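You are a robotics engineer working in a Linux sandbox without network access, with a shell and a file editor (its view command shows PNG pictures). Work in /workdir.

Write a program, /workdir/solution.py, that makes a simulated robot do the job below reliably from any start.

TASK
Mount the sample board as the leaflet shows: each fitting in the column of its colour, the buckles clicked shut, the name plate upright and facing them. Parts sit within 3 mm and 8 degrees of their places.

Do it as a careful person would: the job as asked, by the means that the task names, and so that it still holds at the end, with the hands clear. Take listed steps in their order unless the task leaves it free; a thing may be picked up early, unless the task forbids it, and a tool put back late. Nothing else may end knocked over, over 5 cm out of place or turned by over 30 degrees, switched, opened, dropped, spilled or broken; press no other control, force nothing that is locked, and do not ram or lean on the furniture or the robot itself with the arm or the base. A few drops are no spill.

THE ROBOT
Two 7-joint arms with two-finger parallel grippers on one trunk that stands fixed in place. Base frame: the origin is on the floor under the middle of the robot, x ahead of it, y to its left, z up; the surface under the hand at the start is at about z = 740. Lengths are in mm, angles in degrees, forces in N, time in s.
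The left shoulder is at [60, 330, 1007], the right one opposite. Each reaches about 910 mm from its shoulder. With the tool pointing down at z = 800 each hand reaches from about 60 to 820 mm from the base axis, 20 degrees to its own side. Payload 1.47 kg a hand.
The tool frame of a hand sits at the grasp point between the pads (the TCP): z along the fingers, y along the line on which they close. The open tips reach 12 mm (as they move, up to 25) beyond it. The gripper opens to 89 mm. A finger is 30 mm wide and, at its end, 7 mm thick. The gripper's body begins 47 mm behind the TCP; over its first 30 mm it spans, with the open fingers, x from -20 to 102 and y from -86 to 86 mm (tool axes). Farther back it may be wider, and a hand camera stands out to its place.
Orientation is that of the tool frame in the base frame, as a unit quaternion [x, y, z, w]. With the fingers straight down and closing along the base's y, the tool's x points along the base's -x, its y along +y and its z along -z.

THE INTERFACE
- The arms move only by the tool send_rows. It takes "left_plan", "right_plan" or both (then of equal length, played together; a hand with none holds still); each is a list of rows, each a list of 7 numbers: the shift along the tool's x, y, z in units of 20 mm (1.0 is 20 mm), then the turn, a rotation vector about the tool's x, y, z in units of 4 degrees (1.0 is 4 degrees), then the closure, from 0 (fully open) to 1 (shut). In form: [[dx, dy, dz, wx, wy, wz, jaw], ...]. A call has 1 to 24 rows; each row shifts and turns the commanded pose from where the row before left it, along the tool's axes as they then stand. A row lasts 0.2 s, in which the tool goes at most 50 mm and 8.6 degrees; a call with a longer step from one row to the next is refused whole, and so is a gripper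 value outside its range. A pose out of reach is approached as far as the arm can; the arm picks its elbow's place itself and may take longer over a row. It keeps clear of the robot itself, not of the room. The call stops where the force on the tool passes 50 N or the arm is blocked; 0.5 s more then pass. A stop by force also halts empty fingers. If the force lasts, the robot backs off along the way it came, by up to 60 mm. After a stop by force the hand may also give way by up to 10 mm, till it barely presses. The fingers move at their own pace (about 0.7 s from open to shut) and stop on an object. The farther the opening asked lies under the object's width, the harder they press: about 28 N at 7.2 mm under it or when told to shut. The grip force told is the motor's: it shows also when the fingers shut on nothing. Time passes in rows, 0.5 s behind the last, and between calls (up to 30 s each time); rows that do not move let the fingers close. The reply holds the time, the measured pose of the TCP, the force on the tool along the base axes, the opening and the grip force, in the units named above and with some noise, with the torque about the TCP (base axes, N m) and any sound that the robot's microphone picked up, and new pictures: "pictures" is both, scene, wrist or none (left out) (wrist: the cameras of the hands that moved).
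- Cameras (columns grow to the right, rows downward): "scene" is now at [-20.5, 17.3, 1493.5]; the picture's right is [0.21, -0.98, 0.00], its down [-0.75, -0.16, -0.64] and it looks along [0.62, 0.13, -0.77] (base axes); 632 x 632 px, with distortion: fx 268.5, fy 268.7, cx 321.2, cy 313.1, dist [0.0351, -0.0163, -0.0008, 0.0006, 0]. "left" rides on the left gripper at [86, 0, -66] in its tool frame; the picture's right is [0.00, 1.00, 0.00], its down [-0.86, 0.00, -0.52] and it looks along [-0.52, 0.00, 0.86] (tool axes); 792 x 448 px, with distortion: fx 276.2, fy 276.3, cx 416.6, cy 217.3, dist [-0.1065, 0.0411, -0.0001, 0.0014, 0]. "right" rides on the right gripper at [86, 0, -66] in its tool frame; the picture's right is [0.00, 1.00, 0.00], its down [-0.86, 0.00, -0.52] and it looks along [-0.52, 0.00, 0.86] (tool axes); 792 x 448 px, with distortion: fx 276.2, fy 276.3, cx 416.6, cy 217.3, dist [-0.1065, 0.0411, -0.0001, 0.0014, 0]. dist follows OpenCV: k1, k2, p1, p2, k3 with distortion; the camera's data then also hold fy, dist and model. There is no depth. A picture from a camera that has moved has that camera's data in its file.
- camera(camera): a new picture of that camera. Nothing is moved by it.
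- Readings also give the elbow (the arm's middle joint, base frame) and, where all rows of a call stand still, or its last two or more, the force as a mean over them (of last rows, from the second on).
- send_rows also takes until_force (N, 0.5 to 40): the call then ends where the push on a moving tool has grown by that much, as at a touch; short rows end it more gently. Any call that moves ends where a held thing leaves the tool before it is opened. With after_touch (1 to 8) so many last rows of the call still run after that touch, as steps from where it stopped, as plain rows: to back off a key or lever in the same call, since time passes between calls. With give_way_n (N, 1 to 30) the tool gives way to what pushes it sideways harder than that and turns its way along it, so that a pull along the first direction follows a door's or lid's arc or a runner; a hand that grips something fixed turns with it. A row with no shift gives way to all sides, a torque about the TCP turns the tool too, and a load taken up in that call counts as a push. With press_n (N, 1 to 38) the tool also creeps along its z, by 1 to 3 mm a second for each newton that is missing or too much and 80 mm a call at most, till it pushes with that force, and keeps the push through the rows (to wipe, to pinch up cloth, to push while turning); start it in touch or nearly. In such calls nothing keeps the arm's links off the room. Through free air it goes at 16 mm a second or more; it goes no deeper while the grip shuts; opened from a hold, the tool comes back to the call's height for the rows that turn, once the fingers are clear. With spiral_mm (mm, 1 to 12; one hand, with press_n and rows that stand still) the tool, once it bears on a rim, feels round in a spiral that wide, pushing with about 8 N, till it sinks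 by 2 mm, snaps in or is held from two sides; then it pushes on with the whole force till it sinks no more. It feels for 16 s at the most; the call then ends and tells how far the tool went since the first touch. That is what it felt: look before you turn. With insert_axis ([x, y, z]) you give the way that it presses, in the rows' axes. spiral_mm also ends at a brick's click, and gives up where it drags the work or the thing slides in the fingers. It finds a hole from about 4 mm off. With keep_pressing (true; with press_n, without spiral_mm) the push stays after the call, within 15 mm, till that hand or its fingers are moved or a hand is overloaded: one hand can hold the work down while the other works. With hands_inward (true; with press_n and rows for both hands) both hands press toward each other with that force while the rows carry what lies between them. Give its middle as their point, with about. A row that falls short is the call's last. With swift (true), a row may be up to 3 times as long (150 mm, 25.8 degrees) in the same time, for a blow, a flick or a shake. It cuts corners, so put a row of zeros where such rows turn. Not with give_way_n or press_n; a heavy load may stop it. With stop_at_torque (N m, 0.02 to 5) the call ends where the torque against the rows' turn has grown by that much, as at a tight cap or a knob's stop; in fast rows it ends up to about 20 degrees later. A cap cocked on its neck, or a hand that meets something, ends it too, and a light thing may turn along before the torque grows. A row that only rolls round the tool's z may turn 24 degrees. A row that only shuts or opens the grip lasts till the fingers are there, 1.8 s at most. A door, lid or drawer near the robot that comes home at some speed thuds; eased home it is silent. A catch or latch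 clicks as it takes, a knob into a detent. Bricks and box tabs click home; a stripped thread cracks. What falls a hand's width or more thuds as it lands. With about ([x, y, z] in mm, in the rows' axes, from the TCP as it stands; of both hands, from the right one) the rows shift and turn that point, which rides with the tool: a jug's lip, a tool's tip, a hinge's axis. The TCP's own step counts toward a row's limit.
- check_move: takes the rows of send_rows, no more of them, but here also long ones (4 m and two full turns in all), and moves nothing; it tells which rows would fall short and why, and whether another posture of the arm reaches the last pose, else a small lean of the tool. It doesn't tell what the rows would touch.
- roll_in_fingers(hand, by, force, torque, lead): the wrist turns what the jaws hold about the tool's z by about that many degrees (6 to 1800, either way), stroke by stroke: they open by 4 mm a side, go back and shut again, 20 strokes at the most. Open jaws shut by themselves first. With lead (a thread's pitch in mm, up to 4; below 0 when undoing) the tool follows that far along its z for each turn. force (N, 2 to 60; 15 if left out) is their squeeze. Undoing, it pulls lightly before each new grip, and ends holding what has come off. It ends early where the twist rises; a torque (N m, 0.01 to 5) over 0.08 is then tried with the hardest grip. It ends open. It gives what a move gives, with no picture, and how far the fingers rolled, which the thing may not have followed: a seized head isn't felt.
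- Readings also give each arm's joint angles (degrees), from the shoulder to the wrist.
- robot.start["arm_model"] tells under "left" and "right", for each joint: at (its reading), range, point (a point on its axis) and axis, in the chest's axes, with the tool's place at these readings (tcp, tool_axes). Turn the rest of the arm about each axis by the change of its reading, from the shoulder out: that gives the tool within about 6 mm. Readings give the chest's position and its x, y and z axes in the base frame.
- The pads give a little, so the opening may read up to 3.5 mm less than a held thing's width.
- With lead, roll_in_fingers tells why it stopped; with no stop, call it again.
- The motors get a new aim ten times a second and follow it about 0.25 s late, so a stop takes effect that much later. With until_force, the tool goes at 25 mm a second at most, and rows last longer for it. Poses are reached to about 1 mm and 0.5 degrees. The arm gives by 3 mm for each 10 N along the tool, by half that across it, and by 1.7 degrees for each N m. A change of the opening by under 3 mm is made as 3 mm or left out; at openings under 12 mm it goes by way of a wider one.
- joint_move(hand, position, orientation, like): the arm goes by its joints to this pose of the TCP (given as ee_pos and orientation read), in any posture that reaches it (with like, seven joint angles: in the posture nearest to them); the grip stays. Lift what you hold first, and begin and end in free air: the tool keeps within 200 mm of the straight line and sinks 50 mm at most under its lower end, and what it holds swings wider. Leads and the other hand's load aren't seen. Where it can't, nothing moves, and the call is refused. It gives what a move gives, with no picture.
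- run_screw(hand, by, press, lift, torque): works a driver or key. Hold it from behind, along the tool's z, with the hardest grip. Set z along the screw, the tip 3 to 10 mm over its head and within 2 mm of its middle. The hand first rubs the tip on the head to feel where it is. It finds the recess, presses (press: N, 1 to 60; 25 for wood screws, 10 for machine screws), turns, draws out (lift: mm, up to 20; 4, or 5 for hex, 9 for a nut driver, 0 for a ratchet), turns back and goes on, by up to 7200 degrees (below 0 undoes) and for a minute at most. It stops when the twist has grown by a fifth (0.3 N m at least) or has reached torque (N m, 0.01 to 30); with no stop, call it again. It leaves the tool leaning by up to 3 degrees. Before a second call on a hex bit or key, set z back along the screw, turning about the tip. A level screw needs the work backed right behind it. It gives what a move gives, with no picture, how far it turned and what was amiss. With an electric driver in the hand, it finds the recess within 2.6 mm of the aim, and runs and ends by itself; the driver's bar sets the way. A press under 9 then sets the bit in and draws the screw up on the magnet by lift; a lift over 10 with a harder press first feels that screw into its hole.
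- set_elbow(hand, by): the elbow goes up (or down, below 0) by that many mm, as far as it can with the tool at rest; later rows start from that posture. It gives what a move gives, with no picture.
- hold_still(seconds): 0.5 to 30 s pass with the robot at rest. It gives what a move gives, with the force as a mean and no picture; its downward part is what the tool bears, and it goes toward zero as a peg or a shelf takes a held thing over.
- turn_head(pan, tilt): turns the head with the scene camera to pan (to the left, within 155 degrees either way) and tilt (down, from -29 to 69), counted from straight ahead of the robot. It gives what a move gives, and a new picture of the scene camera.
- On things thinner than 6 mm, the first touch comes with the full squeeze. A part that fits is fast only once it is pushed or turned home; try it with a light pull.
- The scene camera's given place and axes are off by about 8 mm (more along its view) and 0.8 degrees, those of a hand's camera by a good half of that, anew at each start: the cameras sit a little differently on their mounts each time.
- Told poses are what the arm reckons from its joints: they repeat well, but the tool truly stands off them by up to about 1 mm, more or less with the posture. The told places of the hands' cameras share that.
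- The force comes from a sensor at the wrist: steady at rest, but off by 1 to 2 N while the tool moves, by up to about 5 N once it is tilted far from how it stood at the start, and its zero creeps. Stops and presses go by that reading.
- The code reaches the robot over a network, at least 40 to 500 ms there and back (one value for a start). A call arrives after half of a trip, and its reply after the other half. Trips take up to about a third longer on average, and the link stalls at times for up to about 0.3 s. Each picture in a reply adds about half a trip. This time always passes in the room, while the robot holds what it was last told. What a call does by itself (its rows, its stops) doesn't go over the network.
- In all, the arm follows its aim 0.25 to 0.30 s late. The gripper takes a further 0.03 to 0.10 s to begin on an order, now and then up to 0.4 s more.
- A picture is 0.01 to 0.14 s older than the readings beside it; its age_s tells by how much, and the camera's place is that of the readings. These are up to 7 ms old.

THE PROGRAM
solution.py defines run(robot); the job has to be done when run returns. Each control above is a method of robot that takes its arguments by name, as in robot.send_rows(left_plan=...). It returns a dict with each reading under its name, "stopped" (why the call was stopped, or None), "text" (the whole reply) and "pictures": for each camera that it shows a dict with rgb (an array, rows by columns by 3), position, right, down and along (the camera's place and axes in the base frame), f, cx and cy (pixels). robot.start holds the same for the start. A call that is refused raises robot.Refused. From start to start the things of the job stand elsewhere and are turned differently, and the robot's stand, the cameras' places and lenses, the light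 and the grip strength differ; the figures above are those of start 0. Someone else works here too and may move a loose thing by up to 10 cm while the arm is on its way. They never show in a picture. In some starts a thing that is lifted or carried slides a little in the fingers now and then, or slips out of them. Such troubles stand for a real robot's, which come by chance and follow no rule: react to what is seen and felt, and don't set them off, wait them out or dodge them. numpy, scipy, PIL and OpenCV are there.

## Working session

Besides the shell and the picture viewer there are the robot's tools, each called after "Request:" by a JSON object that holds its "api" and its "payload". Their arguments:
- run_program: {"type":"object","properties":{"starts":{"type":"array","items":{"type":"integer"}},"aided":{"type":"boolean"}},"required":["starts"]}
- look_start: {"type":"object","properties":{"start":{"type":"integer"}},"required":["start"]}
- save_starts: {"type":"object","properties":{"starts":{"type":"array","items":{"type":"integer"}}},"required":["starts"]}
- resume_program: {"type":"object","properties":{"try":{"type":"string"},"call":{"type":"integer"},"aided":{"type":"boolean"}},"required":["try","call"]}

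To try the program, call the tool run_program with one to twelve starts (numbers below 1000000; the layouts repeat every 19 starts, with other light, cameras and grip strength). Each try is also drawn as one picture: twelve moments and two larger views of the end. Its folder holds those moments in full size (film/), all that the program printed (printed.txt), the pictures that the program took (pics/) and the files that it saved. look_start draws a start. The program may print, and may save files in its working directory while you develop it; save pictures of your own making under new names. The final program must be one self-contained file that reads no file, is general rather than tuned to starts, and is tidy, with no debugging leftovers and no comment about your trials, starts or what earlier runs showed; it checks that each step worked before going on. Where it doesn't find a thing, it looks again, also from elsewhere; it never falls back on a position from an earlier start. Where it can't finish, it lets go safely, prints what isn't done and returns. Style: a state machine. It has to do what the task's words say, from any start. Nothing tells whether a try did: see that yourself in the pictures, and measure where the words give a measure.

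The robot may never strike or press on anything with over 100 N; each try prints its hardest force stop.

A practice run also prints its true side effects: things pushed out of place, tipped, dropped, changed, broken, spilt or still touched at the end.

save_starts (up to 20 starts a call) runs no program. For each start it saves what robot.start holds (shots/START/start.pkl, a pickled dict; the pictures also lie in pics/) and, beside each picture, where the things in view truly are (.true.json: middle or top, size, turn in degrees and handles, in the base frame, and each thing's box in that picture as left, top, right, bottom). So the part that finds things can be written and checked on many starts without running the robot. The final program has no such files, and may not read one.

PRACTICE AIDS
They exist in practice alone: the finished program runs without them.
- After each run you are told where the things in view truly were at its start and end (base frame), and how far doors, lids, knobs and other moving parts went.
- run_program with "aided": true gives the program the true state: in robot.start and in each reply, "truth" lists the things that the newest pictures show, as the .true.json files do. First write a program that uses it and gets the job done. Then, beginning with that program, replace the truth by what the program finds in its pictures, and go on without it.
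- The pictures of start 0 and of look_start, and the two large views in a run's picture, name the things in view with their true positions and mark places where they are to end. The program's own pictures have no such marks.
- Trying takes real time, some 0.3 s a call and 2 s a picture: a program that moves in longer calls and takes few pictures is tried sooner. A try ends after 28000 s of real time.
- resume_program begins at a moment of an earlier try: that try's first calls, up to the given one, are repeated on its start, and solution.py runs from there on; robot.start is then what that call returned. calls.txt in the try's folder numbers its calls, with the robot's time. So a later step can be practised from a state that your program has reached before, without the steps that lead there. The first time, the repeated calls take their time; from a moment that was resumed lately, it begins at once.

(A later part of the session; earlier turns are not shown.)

```bash
cd /workdir && cat src/g_job.py
```

```text
# ---------------------------------------------------------------- the job

PECKS = [(0, 0), (1.1, 0), (-1.1, 0), (0, 1.1), (0, -1.1),
         (1.1, 1.1), (-1.1, 1.1), (-1.1, -1.1), (1.1, -1.1), (2.3, 0), (-2.3, 0)]
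BUCKLE_LENGTH, BUCKLE_MIDDLE = 71.0, 8.5  # closed, and in the plug's frame
MOST_ATTEMPTS, MOST_VAIN_SEARCHES, MOST_INSPECTIONS, MOST_FAULTS = 24, 3, 3, 5


class Job:
    """The state machine. Each state is a method that returns the next one."""

    def __init__(self, robot):
        self.robot = robot
        readings = dict(robot.start)
        self.hands = [Hand(robot, name, readings) for name in ('left', 'right')]
        self.world = World()
        self.planner = Planner(self.world, self.hands)
        self.first_views = [hand.view_of(hand.first_picture) for hand in self.hands]
        self.part = self.move = self.held = self.sighted = None
        self.attempts = self.vain_searches = self.inspections = 0
        self.shunned = {}

    def run(self):
        state, faults = self.clear_arms, 0
        while state and faults <= MOST_FAULTS:
            try:
                state = state()
            except (self.robot.Refused, ArithmeticError, ValueError, cv2.error) as error:
                print(f'The step {state.__name__} failed: {error}')
                faults += 1
                state = self.regroup if self.part and faults < MOST_FAULTS else self.finish
        missing = [part.name for part in self.world.parts if not part.mounted]
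        print('Not mounted: ' + ', '.join(missing) if missing else 'The board is mounted.')

    # -- shared steps

    def travel(self, hand, goal):
        """Takes a hand to goal with the other one out of the way; true if it got there."""
        for other in self.hands:
            if other is not hand:
                self.park(other)
        return self.cross(hand, goal)

    def cross(self, hand, goal):
        """Takes a hand up, across and down to goal; true if it got there."""
        height = self.world.carry_height()
        if hand.load is not None:
            hanging = max(-(hand.load @ pose[2, :3]).min() for pose in (hand.aim, goal))
            height = self.world.carry_height(hanging)
        if not self.rise(hand, height):
            return False
        over = hand.within_reach(raised(goal, max(0, height - goal[2, 3])))
        if not all(hand.swing(pose) for pose in self.planner.route(hand, over)):
            return False
        return norm(difference(goal, over)) < 0.5 or hand.go(goal)

    def rise(self, hand, height):
        way = height - hand.aim[2, 3]
        return way < 1 or hand.go(raised(hand.aim, min(way, 25)), hand.within_reach(raised(hand.aim, way)))

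    def park(self, hand):
        if not hand.parked:
            hand.parked = self.cross(hand, hand.resting_pose())

    def nearest_hand(self, point):
        return min(self.hands, key=lambda hand: norm((hand.shoulder - point)[:2]) + 60 * hand.parked)

    def look_at(self, hand, point, height, windings):
        """A view of a point from above, or None if the hand can't get one."""
        pose = self.planner.viewpoint(hand, point, height, windings)
        return None if pose is None else self.look_from(hand, pose)

    def look_from(self, hand, pose):
        """A view from a pose with the fingers wide open, or None if the hand can't get there."""
        if not self.travel(hand, pose):
            return None
        if hand.jaw > 0:
            hand.set_opening(JAW_SPAN)
        return hand.look()

    def holding(self):
        return self.move.grip.fits(self.move.hand.opening)

    def let_go(self, pose):
        """Opens the fingers a little and lifts them off the part, which stays at pose."""
        hand = self.move.hand
        hand.set_opening(self.move.grip.width + 7 + 2 * (self.part.kind == 'buckle prong'))
        self.world.held = hand.load = None
        self.part.locate(pose, 1.0)
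        self.part.facing = min(self.part.facing, BARELY_KNOWN)
        hand.go(raised(hand.aim, 25))

    # -- setting up

    def clear_arms(self):
        """Takes both arms aside, with the elbows set upright first so that they don't swing wide."""
        for hand in sorted(self.hands, key=lambda hand: -hand.side * hand.aim[1, 3]):
            hand.swing(hand.tool)
            hand.parked = hand.swing(hand.resting_pose())
        return self.find_board

    def find_board(self):
        top = TABLE_Z + BOARD_THICKNESS
        scene = self.robot.start['pictures']['scene']
        views = self.first_views + [View(scene, told_pose(scene))]
        for pan in (0, 25, -25, None):
            found = [spot_board(view, top, (520, 0), 330, range(-45, 46, 5)) for view in views]
            board, score = max(found, key=lambda entry: entry[1])
            if score > 0.55:
                self.world.board = board
                return self.calibrate
            if pan is not None:
                scene = self.robot.turn_head(pan=pan, tilt=55)['pictures']['scene']
                views = [View(scene, told_pose(scene))]
        print('The board was not found.')
        return self.finish

    def touch_board(self, hand):
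        """Feels the height of the board's plain field with the finger tips."""
        spot = apply(self.world.board, (-72, 48 * hand.side, 0))
        self.travel(hand, hand.downward((*spot[:2], CARRY_Z), 30))
        hand.set_opening(22)
        if hand.feel((0, 0, -110), 4, 5):
            hand.go(raised(hand.aim, 5))
            if hand.feel((0, 0, -10), 3, 1):
                hand.correct((0, 0, spot[2] + tip_depth(hand.opening) - hand.tool[2, 3]))

    def calibrate(self):
        """Finds each camera's true mount from views of the board all round."""
        world, views = self.world, []
        for hand, first in zip(self.hands, self.first_views):
            self.touch_board(hand)
            own, sightings = [], []
            for winding, x, y, height in ((15, -30, 40, 900), (95, -40, -40, 930), (175, -20, 0, 880),
                                          (255, -40, 50, 930), (335, 10, -40, 890)):
                view = self.look_at(hand, apply(world.board, (x, y, 0)), height, [winding])
                if view is None:
                    continue
                yaws = heading(world.board) + np.arange(-4, 5, 2)
                rough, _ = spot_board(view, world.board[2, 3], world.board[:2, 3], 40, yaws, 0.7)
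                board, share = fit_board(view, rough, view.hand_mask(25), (14, 10, 7, 4, 2.5, 1.5), (15, 1.0))
                own.append(view)
                if share > 0.5:
                    sightings.append((view.tool, inv(view.pose) @ board))
            if len(sightings) < 3:
                return self.finish
            hand.camera, board = solve_camera(sightings, hand.camera, world.board)
            if hand is self.hands[0]:
                world.board = board
            shift = world.board[:3, 3] - board[:3, 3]
            hand.correct(shift)
            first.tool = raised(first.tool, hand.offset[2])
            for view in own + [first]:
                view.tool = shifted(view.tool, shift)
                view.pose = view.tool @ hand.camera
                world.map_table(view)
                views.append(view)
            world.find_leaflet()
            world.find_clutter()
        for view in views:
            world.observe(view)
        return self.survey

    def unseen_points(self, focus):
        """The middles of those patches of the table that no view has shown sharply, nearest first."""
        world = self.world
        wanted = world.table_top() & ~world.sharp
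        wanted &= np.min([norm(CELLS - hand.shoulder * (1, 1, 0) - (0, 0, TABLE_Z), axis=-1)
                          for hand in self.hands], 0) < 860
        if world.leaflet is not None:
            local = apply(inv(world.leaflet), CELLS)
            wanted &= (local[..., 0] < 0) | (np.abs(local[..., 1]) > LEAFLET_HALF_WIDTH + 20)
        share = cv2.blur(wanted.astype(np.float32), (21, 21))
        points = CELLS[::8, ::8][share[::8, ::8] > 0.45]
        return points[np.argsort(norm(points - focus, axis=1))]

    def sweep(self, focus, windings, side=0):
        """Gives views of the table, outward from focus, till all of it or of one side is seen."""
        for _ in range(30):
            points = self.unseen_points(focus)
            if not np.any(side * points[:, 1] >= 0):
                break
            view = self.look_at(self.nearest_hand(points[0]), points[0], 950, windings)
            self.world.sharp |= norm(CELLS - points[0], axis=-1) < 90
            if view is not None:
                self.world.map_table(view)
                yield view

    def survey(self):
        for hand in self.hands[::-1]:
            for view in self.sweep(np.array([500, 900 * hand.side, TABLE_Z]), (15, 335, 60), hand.side):
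                self.world.observe(view)
                self.world.find_clutter()
        self.world.find_leaflet()
        self.world.find_clutter()
        return self.choose

    # -- finding one part

    def choose(self):
        """Takes up the leaflet's next part and decides what it needs."""
        world = self.world
        part = next((part for part in world.parts if not part.mounted), None)
        if part is None:
            return self.inspect
        if part is not self.part:
            self.part, self.shunned = part, {}
            self.attempts = self.vain_searches = 0
            for other in world.parts:
                other.trust *= 0.8
        self.attempts += 1
        if self.attempts > MOST_ATTEMPTS or self.vain_searches >= MOST_VAIN_SEARCHES:
            return self.finish
        if part.pose is None:
            return self.search
        if not (part.front_known or world.askew(part)):
            return self.find_front
        if part.kind == 'buckle prong' and world.in_place(part, 2.0) and not part.clicked:
            return self.click
        part.mounted = world.in_place(part)
        return self.choose if part.mounted else self.approach

    def find_front(self):
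        """Looks at the plate or a lock from the side, for its lettering or its cross hole."""
        part = self.part
        for hand, pose in self.planner.side_views(part, (-1, 1)):
            view = None if part.pose is None or part.front_known else self.look_from(hand, pose)
            if view is not None:
                self.world.revisit(view, part)
        if part.pose is None or part.front_known or self.attempts < 3:
            return self.choose
        return self.approach

    def examine(self, point):
        """Looks at a place from several sides for the part in any posture; true if it is there."""
        part, world = self.part, self.world
        views = [self.look_from(hand, pose) for hand, pose in self.planner.views_around(point)]
        views = [view for view in views if view is not None]
        if norm(world.target(part)[:2, 3] - point[:2]) < 30 and world.sits(views, part):
            return True
        spots, tried = [spot for view in views for spot in world.strays(view, part)], []
        for spot in sorted(spots, key=lambda spot: norm(spot - point)):
            near = [view for view in views if resolution(view, spot) > 0.85 and view.shows(around(spot))]
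            if len(near) >= min(2, len(views)) and all(norm(spot - other) > 20 for other in tried):
                tried.append(spot)
                score, pose = world.pin_down(near, part, spot)
                if score > 0.8 - 0.15 * self.vain_searches:
                    world.accept(near, part, pose)
                    return True
        return False

    def search(self):
        """Looks for the part where it was last, then all over the table."""
        part, world = self.part, self.world
        if part.last_seen is not None and self.examine(part.last_seen):
            return self.choose
        focus, tried = world.board[:3, 3] if part.last_seen is None else part.last_seen, []
        world.sharp[:] = False
        for view in self.sweep(focus, (15 + 130 * self.vain_searches, 15)):
            for spot in sorted(world.strays(view, part), key=lambda spot: norm(spot - focus)):
                if all(norm(spot - other) > 30 for other in tried):
                    tried.append(spot)
                    if self.examine(spot):
                        return self.choose
        self.vain_searches += 1
        return self.choose

    # -- moving one part

    def approach(self):
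        """Comes over the part and looks at it once more."""
        part, world = self.part, self.world
        for _ in range(4):
            move = self.move = self.planner.plan(part, self.shunned)
            if move is None:
                self.attempts += 3
                part.lose()
                return self.choose
            hand = move.hand
            tool = part.pose @ move.grip.pose
            over = raised(tool, max(0, world.carry_height() - tool[2, 3]))
            if not self.travel(hand, hand.within_reach(over)):
                return self.shun()
            if world.askew(part):
                return self.grasp
            hand.set_opening(max(move.opening, 60))
            world.revisit(hand.look(), part)
            if part.pose is None:
                return self.choose
            miss = difference(part.pose @ move.grip.pose, tool)
            picked = self.planner.pick(hand, part, part.pose, move.grip, world.obstacles(part))
            if picked and norm(miss[:3]) < 8 and abs(miss[5]) < 12:
                move.opening = picked[1]
                return self.grasp
        return self.choose

    def shun(self):
        """Makes the grip that failed dearer. A tumbled part may have rolled."""
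        key = (self.move.hand, self.move.grip.key)
        self.shunned[key] = self.shunned.get(key, 0) + 6
        if self.world.askew(self.part):
            self.part.lose()
        return self.choose

    def grasp(self):
        part, move, hand = self.part, self.move, self.move.hand
        tool = part.pose @ move.grip.pose
        above = hand.within_reach(raised(tool, max(25, part.top - tool[2, 3] + 38)))
        hand.jaw = 1 - move.opening / JAW_SPAN
        if not hand.go(above):
            return self.shun()
        if hand.feel(tool[:3, 3] - hand.aim[:3, 3], 5, 3) and hand.tool[2, 3] > tool[2, 3] + 1.5:
            hand.go(above)
            return self.shun()
        hand.set_opening(0)
        if not self.holding():
            hand.set_opening(move.opening)
            hand.go(above)
            return self.shun()
        self.held = move.grip.settled(inv(hand.tool) @ part.pose)
        note('grasped', hand.opening, move.grip.width, difference(hand.tool @ self.held, part.pose), difference(hand.tool, tool), hand.force)
        hand.load = apply(self.held, part.shape.points)
        x, y, _ = apply(inv(self.world.target(part)), part.pose[:3, 3])
        if part.kind == 'buckle prong' and -SLIDE_IN < x < 3 and abs(y) < 4 and not self.world.askew(part):
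            hand.feel(self.world.board[:3, 0] * (-SLIDE_IN - x), 6, 2)
        self.world.held, part.pose, self.shunned = part, None, {}
        return self.carry

    def dropped(self):
        hand = self.move.hand
        print(f'The {self.part.name} slipped out of the fingers.')
        self.world.held = hand.load = None
        self.part.lose()
        self.part.last_seen = np.array([*hand.tool[:2, 3], self.world.level(hand.tool[:3, 3]) + 8])
        return self.choose

    def carry(self):
        """Brings the part just over its goal, and looks whether the board is still there."""
        part, move, hand, world = self.part, self.move, self.move.hand, self.world
        goal = move.goal @ frame(-SLIDE_IN * (move.mounts and part.kind == 'buckle prong'))
        tool = raised(goal, HOLDER_HEIGHT[part.kind] * move.mounts + 6) @ inv(self.held)
        over = hand.within_reach(raised(tool, 20))
        arrived = self.travel(hand, over) or (self.holding() and self.travel(hand, over))
        if arrived and self.holding():
            hand.feel(tool[:3, 3] - hand.aim[:3, 3], 5, 4)
        if not self.holding():
            return self.dropped
        if not arrived:
            return self.put_aside if move.mounts else self.regroup
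        if not move.mounts:
            return self.set_down
        view, before = hand.look(), world.board
        self.sighted = world.sight_board(view, view.cover([apply(hand.tool, hand.load)], 6))
        if self.sighted is None:
            self.sighted = world.board
        move.goal = world.board @ inv(before) @ move.goal
        if norm(difference(world.board, before)) > 5:
            return self.carry
        return self.slide_in if part.kind == 'buckle prong' else self.seat

    def set_down(self):
        """Leaves the part on a free spot."""
        part, move, hand = self.part, self.move, self.move.hand
        hand.feel((0, 0, -14), 3, 1.2)
        pose = hand.tool @ self.held
        self.let_go(raised(pose, move.goal[2, 3] - pose[2, 3]))
        if move.grip in part.grips:
            part.locate(frame(*part.pose[:3, 3], heading(part.pose)), 1.0)
        else:
            part.lose()
        return self.choose

    def put_aside(self):
        """Takes a part that won't go in to a free spot, to be gripped anew."""
        move = self.move
        move.goal = self.planner.landing(move.hand, self.part, move.grip, np.eye(4), move.hand.aim, 0)
        move.mounts = False
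        return self.regroup if move.goal is None else self.carry

    def regroup(self):
        """Leaves what is held on whatever is under it, and starts over with that part."""
        if self.world.held:
            hand = self.move.hand
            hand.aim = hand.tool
            hand.feel((0, 0, TABLE_Z - hand.tool[2, 3]), 4, 3)
            self.let_go(hand.tool @ self.held)
        if not self.part.mounted:
            self.part.lose()
        return self.choose

    # -- mounting one part

    def seat(self):
        """Lowers the part over its holder, trying a little to each side where it meets the rim."""
        part, move, hand = self.part, self.move, self.move.hand
        rim = HOLDER_HEIGHT[part.kind]
        for aside in PECKS:
            tool = self.sighted @ inv(self.world.board) @ move.goal @ inv(self.held) @ frame(*aside)
            hand.go(raised(tool, rim + 3.5))
            hand.feel((0, 0, -rim - 5.5), 3, 1.2)
            note('seated', aside, difference(hand.tool, tool), hand.force, hand.opening)
            if not self.holding():
                return self.dropped
            if hand.tool[2, 3] - tool[2, 3] < min(rim - 2.2, 5):
                self.let_go(self.world.target(part))
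                return self.verify
            hand.go(raised(tool, rim + 3.5))
        return self.put_aside

    def slide_in(self):
        """Slides the plug along the board into its housing, as far as it goes freely."""
        part, hand = self.part, self.move.hand
        forward = self.sighted[:3, 0]
        for aside in (0, 1.5, -1.5):
            home = self.sighted @ part.place @ frame(0, aside) @ inv(self.held)
            start = shifted(home, -SLIDE_IN * forward)
            hand.go(raised(start, 4))
            hand.feel((0, 0, -6), 2.5, 1.2)
            note('down', difference(hand.tool, start), hand.force)
            hand.go(raised(start, hand.tool[2, 3] - start[2, 3] + 0.7))
            hand.feel(forward * (SLIDE_IN - 2), 3, 2)
            short = (home[:3, 3] - hand.tool[:3, 3]) @ forward
            note('slid', aside, short, difference(hand.tool, home), hand.force)
            if not self.holding():
                return self.dropped
            if short < 5:
                self.let_go(self.world.target(part) @ frame(-short))
                return self.click
            hand.feel(forward * (short - SLIDE_IN), 4, 2)
        return self.put_aside

    def click(self):
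        """Squeezes the buckle end to end, which leaves the loose board where it is."""
        part, world = self.part, self.world
        tools = [world.target(part) @ frame(BUCKLE_MIDDLE, 0, 2 + tip_depth(BUCKLE_LENGTH), yaw) @ DOWN
                 for yaw in (90, 270)]
        hand, tool = min(itertools.product(self.hands, tools),
                         key=lambda way: 2000 * (not way[0].reaches(way[1])) + 400 * way[0].parked
                         + abs(way[0].winding(way[1]) - way[0].winding(way[0].aim)))
        self.move.hand = hand
        if self.travel(hand, raised(tool, 25)):
            hand.set_opening(BUCKLE_LENGTH + 12)
            if not hand.feel((0, 0, -25), 4, 3) or hand.tool[2, 3] < tool[2, 3] + 2:
                for _ in range(3):
                    hand.heard = ''
                    hand.set_opening(0)
                    part.clicked = 'snap' in hand.heard or -2.5 < hand.opening - BUCKLE_LENGTH < 0.45
                    note('squeezed', hand.opening, hand.readings[hand.name + '_grip_force'], hand.heard)
                    hand.set_opening(BUCKLE_LENGTH + 10)
                    if part.clicked:
                        break
            hand.go(raised(hand.aim, 25))
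        if not part.clicked:
            part.lose()
            return self.choose
        part.locate(world.target(part), 1.0)
        return self.verify

    def confirm(self, views, part, slack):
        """Takes a part as mounted if the views show it in its place. A lock that has only turned
        in its socket stays known; any other part that is not in its place counts as lost."""
        world = self.world
        there = [world.track(view, part) for view in views if view.shows(part.outline)]
        if there:
            part.mounted = any(there) and world.in_place(part, slack)
            note('confirm', part.name, there, np.array(world.misplacement(part)), part.facing)
            turned = part.kind == 'barrel lock' and any(there) and world.misplacement(part)[0] < 2.5
            if not (part.mounted or turned):
                part.lose()
        return bool(there)

    def verify(self):
        """Looks whether the part sits in its place; at the plate and the locks also from the front."""
        part, hand, world = self.part, self.move.hand, self.world
        hand.go(hand.within_reach(raised(hand.aim, 20)))
        views = [hand.look()]
        if part.kind in SOCKETED:
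            views += [self.look_from(*way) for way in self.planner.side_views(part, (-1,))]
        views = [world.lined_up(view) for view in views if view is not None]
        if part.clicked:
            part.mounted = True
            self.confirm(views, world.housing_of(part), 1.0)
        elif not self.confirm(views, part, 1.0):
            part.lose()
        return self.choose

    def inspect(self):
        """Looks over the whole board once more."""
        world = self.world
        self.inspections += 1
        if self.inspections > MOST_INSPECTIONS:
            return self.finish
        for side in (-1, 1):
            point = apply(world.board, (-10, 50 * side, 0))
            view = self.look_at(self.nearest_hand(point), point, 890, (175, 95, 255, 15))
            if view is not None:
                views = [world.lined_up(view)]
                for part in world.parts:
                    if part.mounted and not part.clicked and side * part.place[1, 3] >= 0:
                        self.confirm(views, part, 1.3)
        return self.finish if all(part.mounted for part in world.parts) else self.choose

    def finish(self):
        """Lets go of what is held and takes both hands away."""
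        if self.world.held:
            self.regroup()
        for hand in self.hands:
            self.park(hand)


def run(robot):
    Job(robot).run()
```

```bash
cd /workdir && cat src/f_plan.py; cat dev/lg.py; cat runs/039_start171015/printed.txt | head -30
```

```text
# ---------------------------------------------------------------- planning

UP = np.array([0.0, 0.0, 1.0])
SLIDE_IN = 31.0
STOUT_X = {'buckle prong': -13.0, 'strap ring': -3.0}  # where a part is widest


class Move:
    """One pick and one putting down of a part."""

    def __init__(self, hand, grip, opening, goal, mounts, cost):
        self.hand, self.grip, self.opening = hand, grip, opening
        self.goal, self.mounts, self.cost = goal, mounts, cost


def closing_lines(part, pose):
    """The level directions along which the fingers can close on a part in this pose."""
    axes, size = pose[:3, :3].T, part.shape.high - part.shape.low
    if part.kind not in ROUND:
        lines = [axis for axis, length in zip(axes, size) if abs(axis[2]) < 0.6 and length < 70]
    elif abs(axes[2, 2]) > 0.95:
        lines = [frame(yaw=yaw)[:3, 0] for yaw in range(0, 180, 30)]
    else:
        lines = [np.cross(axes[2], UP)] + [axes[2]] * bool(abs(axes[2, 2]) < 0.3)
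    return [(line * (1, 1, 0) / norm(line[:2]), abs(line[2])) for line in lines]


def turns_from_upright(part, pose):
    """How many quarter turns about a closing line it takes to stand a part up."""
    if part.kind == 'name plate':
        return 1 - pose[2, 2] + abs(pose[2, 0])
    return 1 - (pose[2, 2] if part.kind in ROUND else abs(pose[2, 2]))


def righting_grips(part, pose, level):
    """The grips on a part in any posture, each with the stance in which it can be set down."""
    size, axis = part.shape.high - part.shape.low, pose[:3, 2]
    outline = apply(pose, part.shape.points)
    stout = apply(pose, part.shape.middle + (STOUT_X.get(part.kind, 0), 0, 0))
    for line, slope in closing_lines(part, pose):
        width = np.ptp(outline @ line)
        upright = np.degrees(np.arctan2(np.cross(axis, UP) @ line, axis[2]))
        for angle in {0, 90, -90, round(np.clip(upright, -90, 90))}:
            turn = from_twist(np.r_[0, 0, 0, line * angle])
            higher = 0.12 * (np.abs(turn[2, :3] @ pose[:3, :3]) @ size) * turn[2, :3] * (abs(angle) > 45)
            centre = stout + higher
            centre += line * (np.sort(outline @ line)[[0, -1]].mean() - centre @ line)
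            ways = [(pitch, 0) for pitch in (0, 15, -15, 35, -35, 55, -55)]
            ways += [] if angle else [(0, 10), (0, -10)]
            for side, (pitch, aside), depth in itertools.product((90, -90), ways, (7, 3.5, 1)):
                tips = max(centre[2] - slope * width / 2 - depth, level + 1.2)
                grip = Grip(np.degrees(np.arctan2(line[1], line[0])) + side, pitch,
                            centre + aside * np.cross(line, UP), width, tips, 0.0, True, 5.0)
                turned, tool = turn @ pose, turn @ grip.pose
                bottom = apply(turned, part.shape.points)[:, 2].min()
                floor = min(bottom, apply(tool, grip.tips)[:, 2].min() - 0.5)
                if min(apply(grip.pose, BODY_CORNERS)[:, 2].min() - level,
                       apply(tool, BODY_CORNERS)[:, 2].min() - floor) > 8:
                    leans = abs(pitch) + norm(split_turn(tool)[1])
                    grip.cost = (25 * turns_from_upright(part, turned) + 0.4 * (bottom - floor) + 10 * slope
                                 + leans / 20 + (7 - depth + abs(aside)) / 2)
                    grip.pose = inv(pose) @ grip.pose
                    x, y, _ = apply(turned, part.shape.middle)
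                    yield grip, frame(yaw=-split_turn(tool)[0]) @ shifted(turned, (-x, -y, -floor))


def onward_grips(part, stance):
    """The best of the grips that turn a part from a stance nearer to upright."""
    left = turns_from_upright(part, stance)
    grips = [grip for grip, after in righting_grips(part, stance, 0)
             if turns_from_upright(part, after) < left - 0.4]
    return list({grip.key: grip for grip in sorted(grips, key=lambda grip: -grip.cost)}.values())[::-1][:6]


class Planner:
    def __init__(self, world, hands):
        self.world, self.hands = world, hands

    def room(self, tool, opening, points):
        """The clearance at a tool pose and what its tightness costs."""
        heights = (0,) if tool[2, 2] < -0.999 else (0, 4, 8, 13, 20)
        to_tall = clearance(tool, opening, self.world.tall)
        gap = min(to_tall - 5, *(clearance(raised(tool, height), opening, points) for height in heights))
        cost = 0.8 * max(0, 7 - gap) + 0.3 * max(0, 20 - to_tall)
        return gap, cost + 3 * max(0, 8 - clearance(tool, opening, self.world.clutter))

    def pick(self, hand, part, pose, grip, points):
        """The opening to come down with and the cost, or None if this grip can't be had."""
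        tool = pose @ grip.pose
        if not (hand.reaches(tool) and hand.reaches(raised(tool, 25))):
            return None
        options = []
        for play in (6.0, 4.0, 2.5):
            opening = grip.width + 2 * play + 2 * (part.kind == 'buckle prong')
            gap, cost = self.room(tool, opening, points)
            if gap >= 1.0:
                options.append((cost + 0.5 * (6 - play), opening))
            if gap >= 7:
                break
        return min(options, default=None)

    def put(self, hand, part, goal, grip, points, mounts):
        """The cost of putting a part down at goal, or None if it can't be done."""
        tool = goal @ grip.pose
        tools = [tool]
        if mounts and part.kind == 'buckle prong':
            tools.append(goal @ frame(-SLIDE_IN) @ grip.pose)
        if not all(hand.reaches(t) and hand.reaches(raised(t, 25)) for t in tools):
            return None
        gap, cost = self.room(tool, grip.width + 7, points)
        away = 1 + tool[:3, 0] @ self.world.board[:3, 0]
        return cost + away * mounts if gap >= 1.0 else None

    def mounting(self, part, pose, points, shunned, limit=np.inf):
        """The cheapest move from pose straight to the part's place."""
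        best = None
        goals = [self.world.target(part) @ frame(yaw=turn) for turn in part.turns]
        puts = {}
        for grip in sorted(part.grips, key=lambda g: g.cost):
            for hand in self.hands:
                base = grip.cost + shunned.get((hand, grip.key), 0)
                if base >= limit or (grip.pitch and part.kind == 'buckle prong'):
                    continue
                tool = pose @ grip.pose
                if not hand.reaches(tool):
                    continue
                ways = []
                for goal in goals:
                    key = (hand, grip.width, tuple(np.round((goal @ grip.pose)[:3].ravel(), 2) + 0.0))
                    if key not in puts:
                        puts[key] = self.put(hand, part, goal, grip, points, True)
                    if puts[key] is not None:
                        swing = abs(hand.winding(goal @ grip.pose) - hand.winding(tool))
                        ways.append((base + puts[key] + swing / 200, goal))
                cost, goal = min(ways, key=lambda way: way[0], default=(np.inf, None))
                cost += 0.5 * hand.parked + abs(hand.winding(tool) - hand.winding(hand.aim)) / 400
                picked = self.pick(hand, part, pose, grip, points) if cost < limit else None
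                if picked and cost + picked[0] < limit:
                    limit = cost + picked[0]
                    best = Move(hand, grip, picked[1], goal, True, limit)
        return best

    def free_spots(self, footprint, points):
        """Poses at which a thing can be left for a while, with room for the fingers round it."""
        world = self.world
        local = apply(inv(world.board), CELLS)
        field = (np.abs(local[..., 0] + 50) < 60) & (np.abs(local[..., 1]) < FIELD_HALF[1] - 4)
        mat = world.mat & ~grown(~world.table_top(), 3) & ~world.on_board(CELLS, 12)
        taken = np.zeros(field.shape, bool)
        standing = np.vstack([points[points[:, 2] > world.level(points) + 3], world.tall, world.clutter])
        cells = np.rint((standing[:, :2] - CELLS[0, 0, :2]) / CELL).astype(int)
        cells = cells[np.all((cells >= 0) & (cells < taken.shape), 1)]
        taken[cells[:, 0], cells[:, 1]] = True
        free = (field & ~grown(taken, 1)) | (mat & ~grown(taken, 3))
        spots = []
        for yaw in (0, 90, 180, 270):
            turn = frame(yaw=heading(world.board) + yaw)
            reach = np.ceil(np.abs(apply(turn, footprint)[:, :2]).max(0) / CELL).astype(int)
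            fits = cv2.erode(free.astype(np.uint8), np.ones(2 * reach + 1, np.uint8)) > 0
            for cell in CELLS[::3, ::3][fits[::3, ::3]]:
                spots.append(shifted(turn, (cell[0], cell[1], world.level(cell))))
        return spots

    def landing(self, hand, part, grip, stance, origin, margin):
        """The free pose nearest to the tool's pose origin in which a hand can leave a part, and from
        which it can be turned further. stance: how the part is to lie there."""
        points = self.world.obstacles(part)
        footprint = apply(stance, part.shape.points)
        fall = footprint[:, 2].min()
        onward = onward_grips(part, raised(stance, -fall))

        def way(goal):
            tool = goal @ grip.pose
            return norm(tool[:2, 3] - origin[:2, 3]) + abs(hand.winding(tool) - hand.winding(origin)) / 3

        def leads_on(goal):
            picks = (self.pick(other, part, raised(goal, -fall), next_grip, points)
                     for next_grip in onward for other in self.hands)
            return not onward or any(pick and pick[0] < 1 for pick in picks)

        spots = self.free_spots(footprint + margin * np.sign(footprint), points)
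        goals = sorted((spot @ stance for spot in spots), key=way)
        for goal in goals[:100:2] + goals[100:2000:19]:
            cost = self.put(hand, part, goal, grip, points, False)
            if cost is not None and cost < 1 and leads_on(goal):
                return goal
        return None

    def righting(self, part, shunned):
        """The cheapest move that takes a part to a free spot and turns it nearer to upright."""
        points, ways = self.world.obstacles(part), []
        grips = righting_grips(part, part.pose, self.world.level(part.middle))
        for grip, stance in sorted(grips, key=lambda way: way[0].cost):
            for hand in self.hands:
                base = grip.cost + shunned.get((hand, grip.key), 0) + 2 * hand.parked
                picked = len(ways) < 24 and self.pick(hand, part, part.pose, grip, points)
                if picked:
                    ways.append((base + picked[0], hand, grip, picked[1], stance))
        for cost, hand, grip, opening, stance in sorted(ways, key=lambda way: way[0]):
            goal = self.landing(hand, part, grip, stance, part.pose @ grip.pose, 12)
            if goal is not None:
                return Move(hand, grip, opening, goal, False, cost)
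        return None

    def relay(self, part, points, shunned, limit):
        """The cheapest move to a spot from which the part can be mounted."""
        picks = []
        for grip in sorted(part.grips, key=lambda g: g.cost):
            for hand in self.hands:
                base = grip.cost + shunned.get((hand, grip.key), 0) + 8
                if base < min([limit] + [entry[0] + 4 for entry in picks]):
                    picked = self.pick(hand, part, part.pose, grip, points)
                    if picked:
                        picks.append((base + picked[0], hand, grip, picked[1]))
        picks.sort(key=lambda entry: entry[0])
        if not picks or picks[0][0] >= limit:
            return None
        target = self.world.target(part)
        upright = frame(*target[:2, 3], TABLE_Z + 45) @ DOWN
        mounter = max(self.hands, key=lambda hand: hand.spare_reach(upright))

        def detour(spot):
            over = frame(*spot[:2, 3], TABLE_Z + 45) @ DOWN
            short = sum(max(0, 40 - hand.spare_reach(over)) for hand in (picks[0][1], mounter))
            return (norm(spot[:2, 3] - part.pose[:2, 3]) + norm(spot[:2, 3] - target[:2, 3]) + 10 * short
                    + abs(wrap(heading(spot) - heading(target))) / 3)

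        best = None
        for spot in sorted(self.free_spots(part.shape.points, points), key=detour)[:120:3]:
            for cost, hand, grip, opening in picks[:12]:
                put = self.put(hand, part, spot, grip, points, False) if cost < limit else None
                if put is not None and cost + put < limit:
                    onward = self.mounting(part, spot, points, {}, limit - cost - put)
                    if onward:
                        limit = cost + put + onward.cost
                        best = Move(hand, grip, opening, spot, False, limit)
                    break
            if best and best.cost < picks[0][0] + 4:
                break
        return best

    def plan(self, part, shunned):
        if self.world.askew(part) or sum(shunned.values()) > 20:
            return self.righting(part, shunned)
        points = self.world.obstacles(part)
        direct = self.mounting(part, part.pose, points, shunned)
        return (self.relay(part, points, shunned, direct.cost if direct else np.inf) or direct
                or self.righting(part, shunned))

    def route(self, hand, goal):
        """Poses to swing through from the hand's pose to goal, round whatever is tall."""
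        start, tall = hand.aim, self.world.tall_things
        opening = JAW_SPAN * (1 - hand.jaw) if hand.load is None else hand.opening
        wanted = min(20, *(clearance(pose, opening, tall, hand.load) - 1 for pose in (start, goal)))
        options = []
        for back in (0, 60, 130, 220):
            limit = max(start[0, 3] - back, goal[0, 3] - back, 330)
            way = [hand.downward((limit, *pose[1:3, 3]), np.clip(hand.winding(pose), 10, 340))
                   for pose in (start, goal) if pose[0, 3] > limit]
            way = [hand.within_reach(pose) for pose in way] + [goal]
            way = [pose for a, b in zip([start] + way, way) for pose in hand.legs(a, b)]
            gap = min(clearance(pose, opening, tall, hand.load)
                      for a, b in zip([start] + way, way) for pose in hand.arc(a, b))
            options.append((gap, way))
            if gap >= wanted:
                break
        return max(options, key=lambda option: option[0])[1]

    def viewpoint(self, hand, point, height, windings):
        """A tool pose at about this height with the point well in the camera's view."""
        tall = self.world.tall_things
        inward = apply(self.world.board, (-200, 0, 0))[:2] - point[:2]
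        for back in range(0, 300, 30):
            for winding in windings:
                spot = np.array([*(point[:2] + back * inward / (norm(inward) + 1)), height])
                outward = (spot - hand.shoulder) * (1, 1, 0)
                spot += outward / norm(outward) * max(0, 240 - norm(outward))
                spot = hand.within_reach(frame(*spot) @ DOWN)[:3, 3]
                pose = hand.downward(spot, winding)
                if hand.reaches(pose) and clearance(pose, JAW_SPAN, tall) >= 29:
                    return pose
        return None

    def outlooks(self, points):
        """Every hand, tool pose and camera's place from which some points show at close range."""
        tall, (x, y, _), z = self.world.tall_things, points.mean(0), self.world.carry_height() + 15
        for hand, yaw in itertools.product(self.hands, range(0, 360, 20)):
            for back in (30, 65):
                pose = hand.within_reach(frame(x, y, z, yaw) @ frame(-back) @ DOWN)
                if hand.reaches(pose) and clearance(pose, JAW_SPAN, tall) >= 15 \
                        and hand.would_see(pose, points):
                    yield hand, pose, apply(pose, CAMERA_AT)
                    break

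    def side_views(self, part, sides):
        """For a part's front (-1) or back (1), the hand and the pose from which it is seen best."""
        best = {}
        for hand, pose, eye in self.outlooks(part.outline):
            sight = apply(inv(part.pose), eye)
            side = np.sign(sight[0])
            worth = abs(sight[0]) / norm(sight[:2]) / norm(sight) * (1 - 0.1 * hand.parked)
            if side in sides and worth > best.get(side, (0,))[0]:
                best[side] = (worth, hand, pose)
        return [option[1:] for option in sorted(best.values(), key=lambda option: -option[0])]

    def views_around(self, point):
        """Up to three (hand, tool pose) that show a point from different sides."""
        options, chosen = list(self.outlooks(around(point))), []

        def worth(option):
            hand, _, eye = option
            apart = min([norm(eye - other) for _, _, other in chosen], default=0)
            return apart - 1.5 * norm(eye - point) - 80 * hand.parked

        while options and len(chosen) < 3:
            chosen.append(max(options, key=worth))
            options = [option for option in options if norm(option[2] - chosen[-1][2]) > 40]
        ways = [option[:2] for option in chosen]
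        return sorted(ways, key=lambda way: (way[0].side, way[0].winding(way[1])))
import sys,glob,json,pickle,time
exec(''.join(open(f).read() for f in sorted(glob.glob('/workdir/src/[a-g]_*.py'))))
np.set_printoptions(precision=2,suppress=True,linewidth=200)
def note(*a): print(*a)
def rundir(n):
    n=str(n); r,_,s=n.partition('.')
    return glob.glob(f'/workdir/runs/{int(r):03d}_start'+(s or '*'))[0]
def loadlog(n):
    L=pickle.load(open(rundir(n)+'/log.pkl','rb'))
    fs=[f[:-4] for f in glob.glob(rundir(n)+'/pics/*.png') if '/000_' not in f and 'scene' not in f]
    fs.sort(key=lambda f:int(f.split('/')[-1].split('_')[0]))
    for e,f in zip(L['views'],fs[max(0,len(fs)-len(L['views'])):]): e['file']=f
    return L
def getview(e):
    b=e['file']
    p=json.load(open(b+'.json')); p['rgb']=cv2.imread(b+'.png')[...,::-1]
    return View(p,e['pose'] if 'pose' in e else e['told']@e['mount'],e['tool'],e['opening'])
W0=World(); PART={p.name:p for p in W0.parts}
def truth(e,name):
    t=[t for t in e['truth'] or [] if t['name']==name]
    return (t[0]['centre'],t[0].get('yaw'),t[0].get('tilt')) if t else None
def overlay(v,things,c,half=60,z=3,label=''):
    c=np.clip(np.array(c).astype(int),half,v.size-half); box=np.r_[c-half,c+half]
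    big=cv2.resize(crop(v.rgb,box),None,fx=z,fy=z,interpolation=cv2.INTER_CUBIC)
    v2=View.__new__(View); v2.__dict__.update(v.__dict__); v2.focal=v.focal*z; v2.centre=(v.centre+.5)*z-.5
    for (S,P),col in zip(things,[(0,255,255),(255,0,0),(0,255,0),(255,255,0)]):
        s=paint(v2,S,P,box*z,1)[...,:3]@np.float32([1,.6,.3]); e=cv2.Laplacian(s,cv2.CV_32F)<-0.2
        big[e]=big[e]*0.45+np.array(col)*0.55
    big=np.ascontiguousarray(np.clip(big,0,255).astype(np.uint8)); cv2.putText(big,label,(2,12),0,0.45,(255,255,0),1)
    return big
def sheet(tiles,cols=4,out='v/a.png'):
    tiles=list(tiles)
    while len(tiles)%cols: tiles.append(tiles[0]*0)
    cv2.imwrite('/workdir/'+out,np.vstack([np.hstack(tiles[i:i+cols]) for i in range(0,len(tiles),cols)])[...,::-1])
The white strap ring slipped out of the fingers.
Not mounted: white strap ring, purple strap ring, orange strap ring, white strap slider, purple strap slider, orange strap slider, white buckle housing, purple buckle housing, orange buckle housing, white buckle prong, purple buckle prong, orange buckle prong
```

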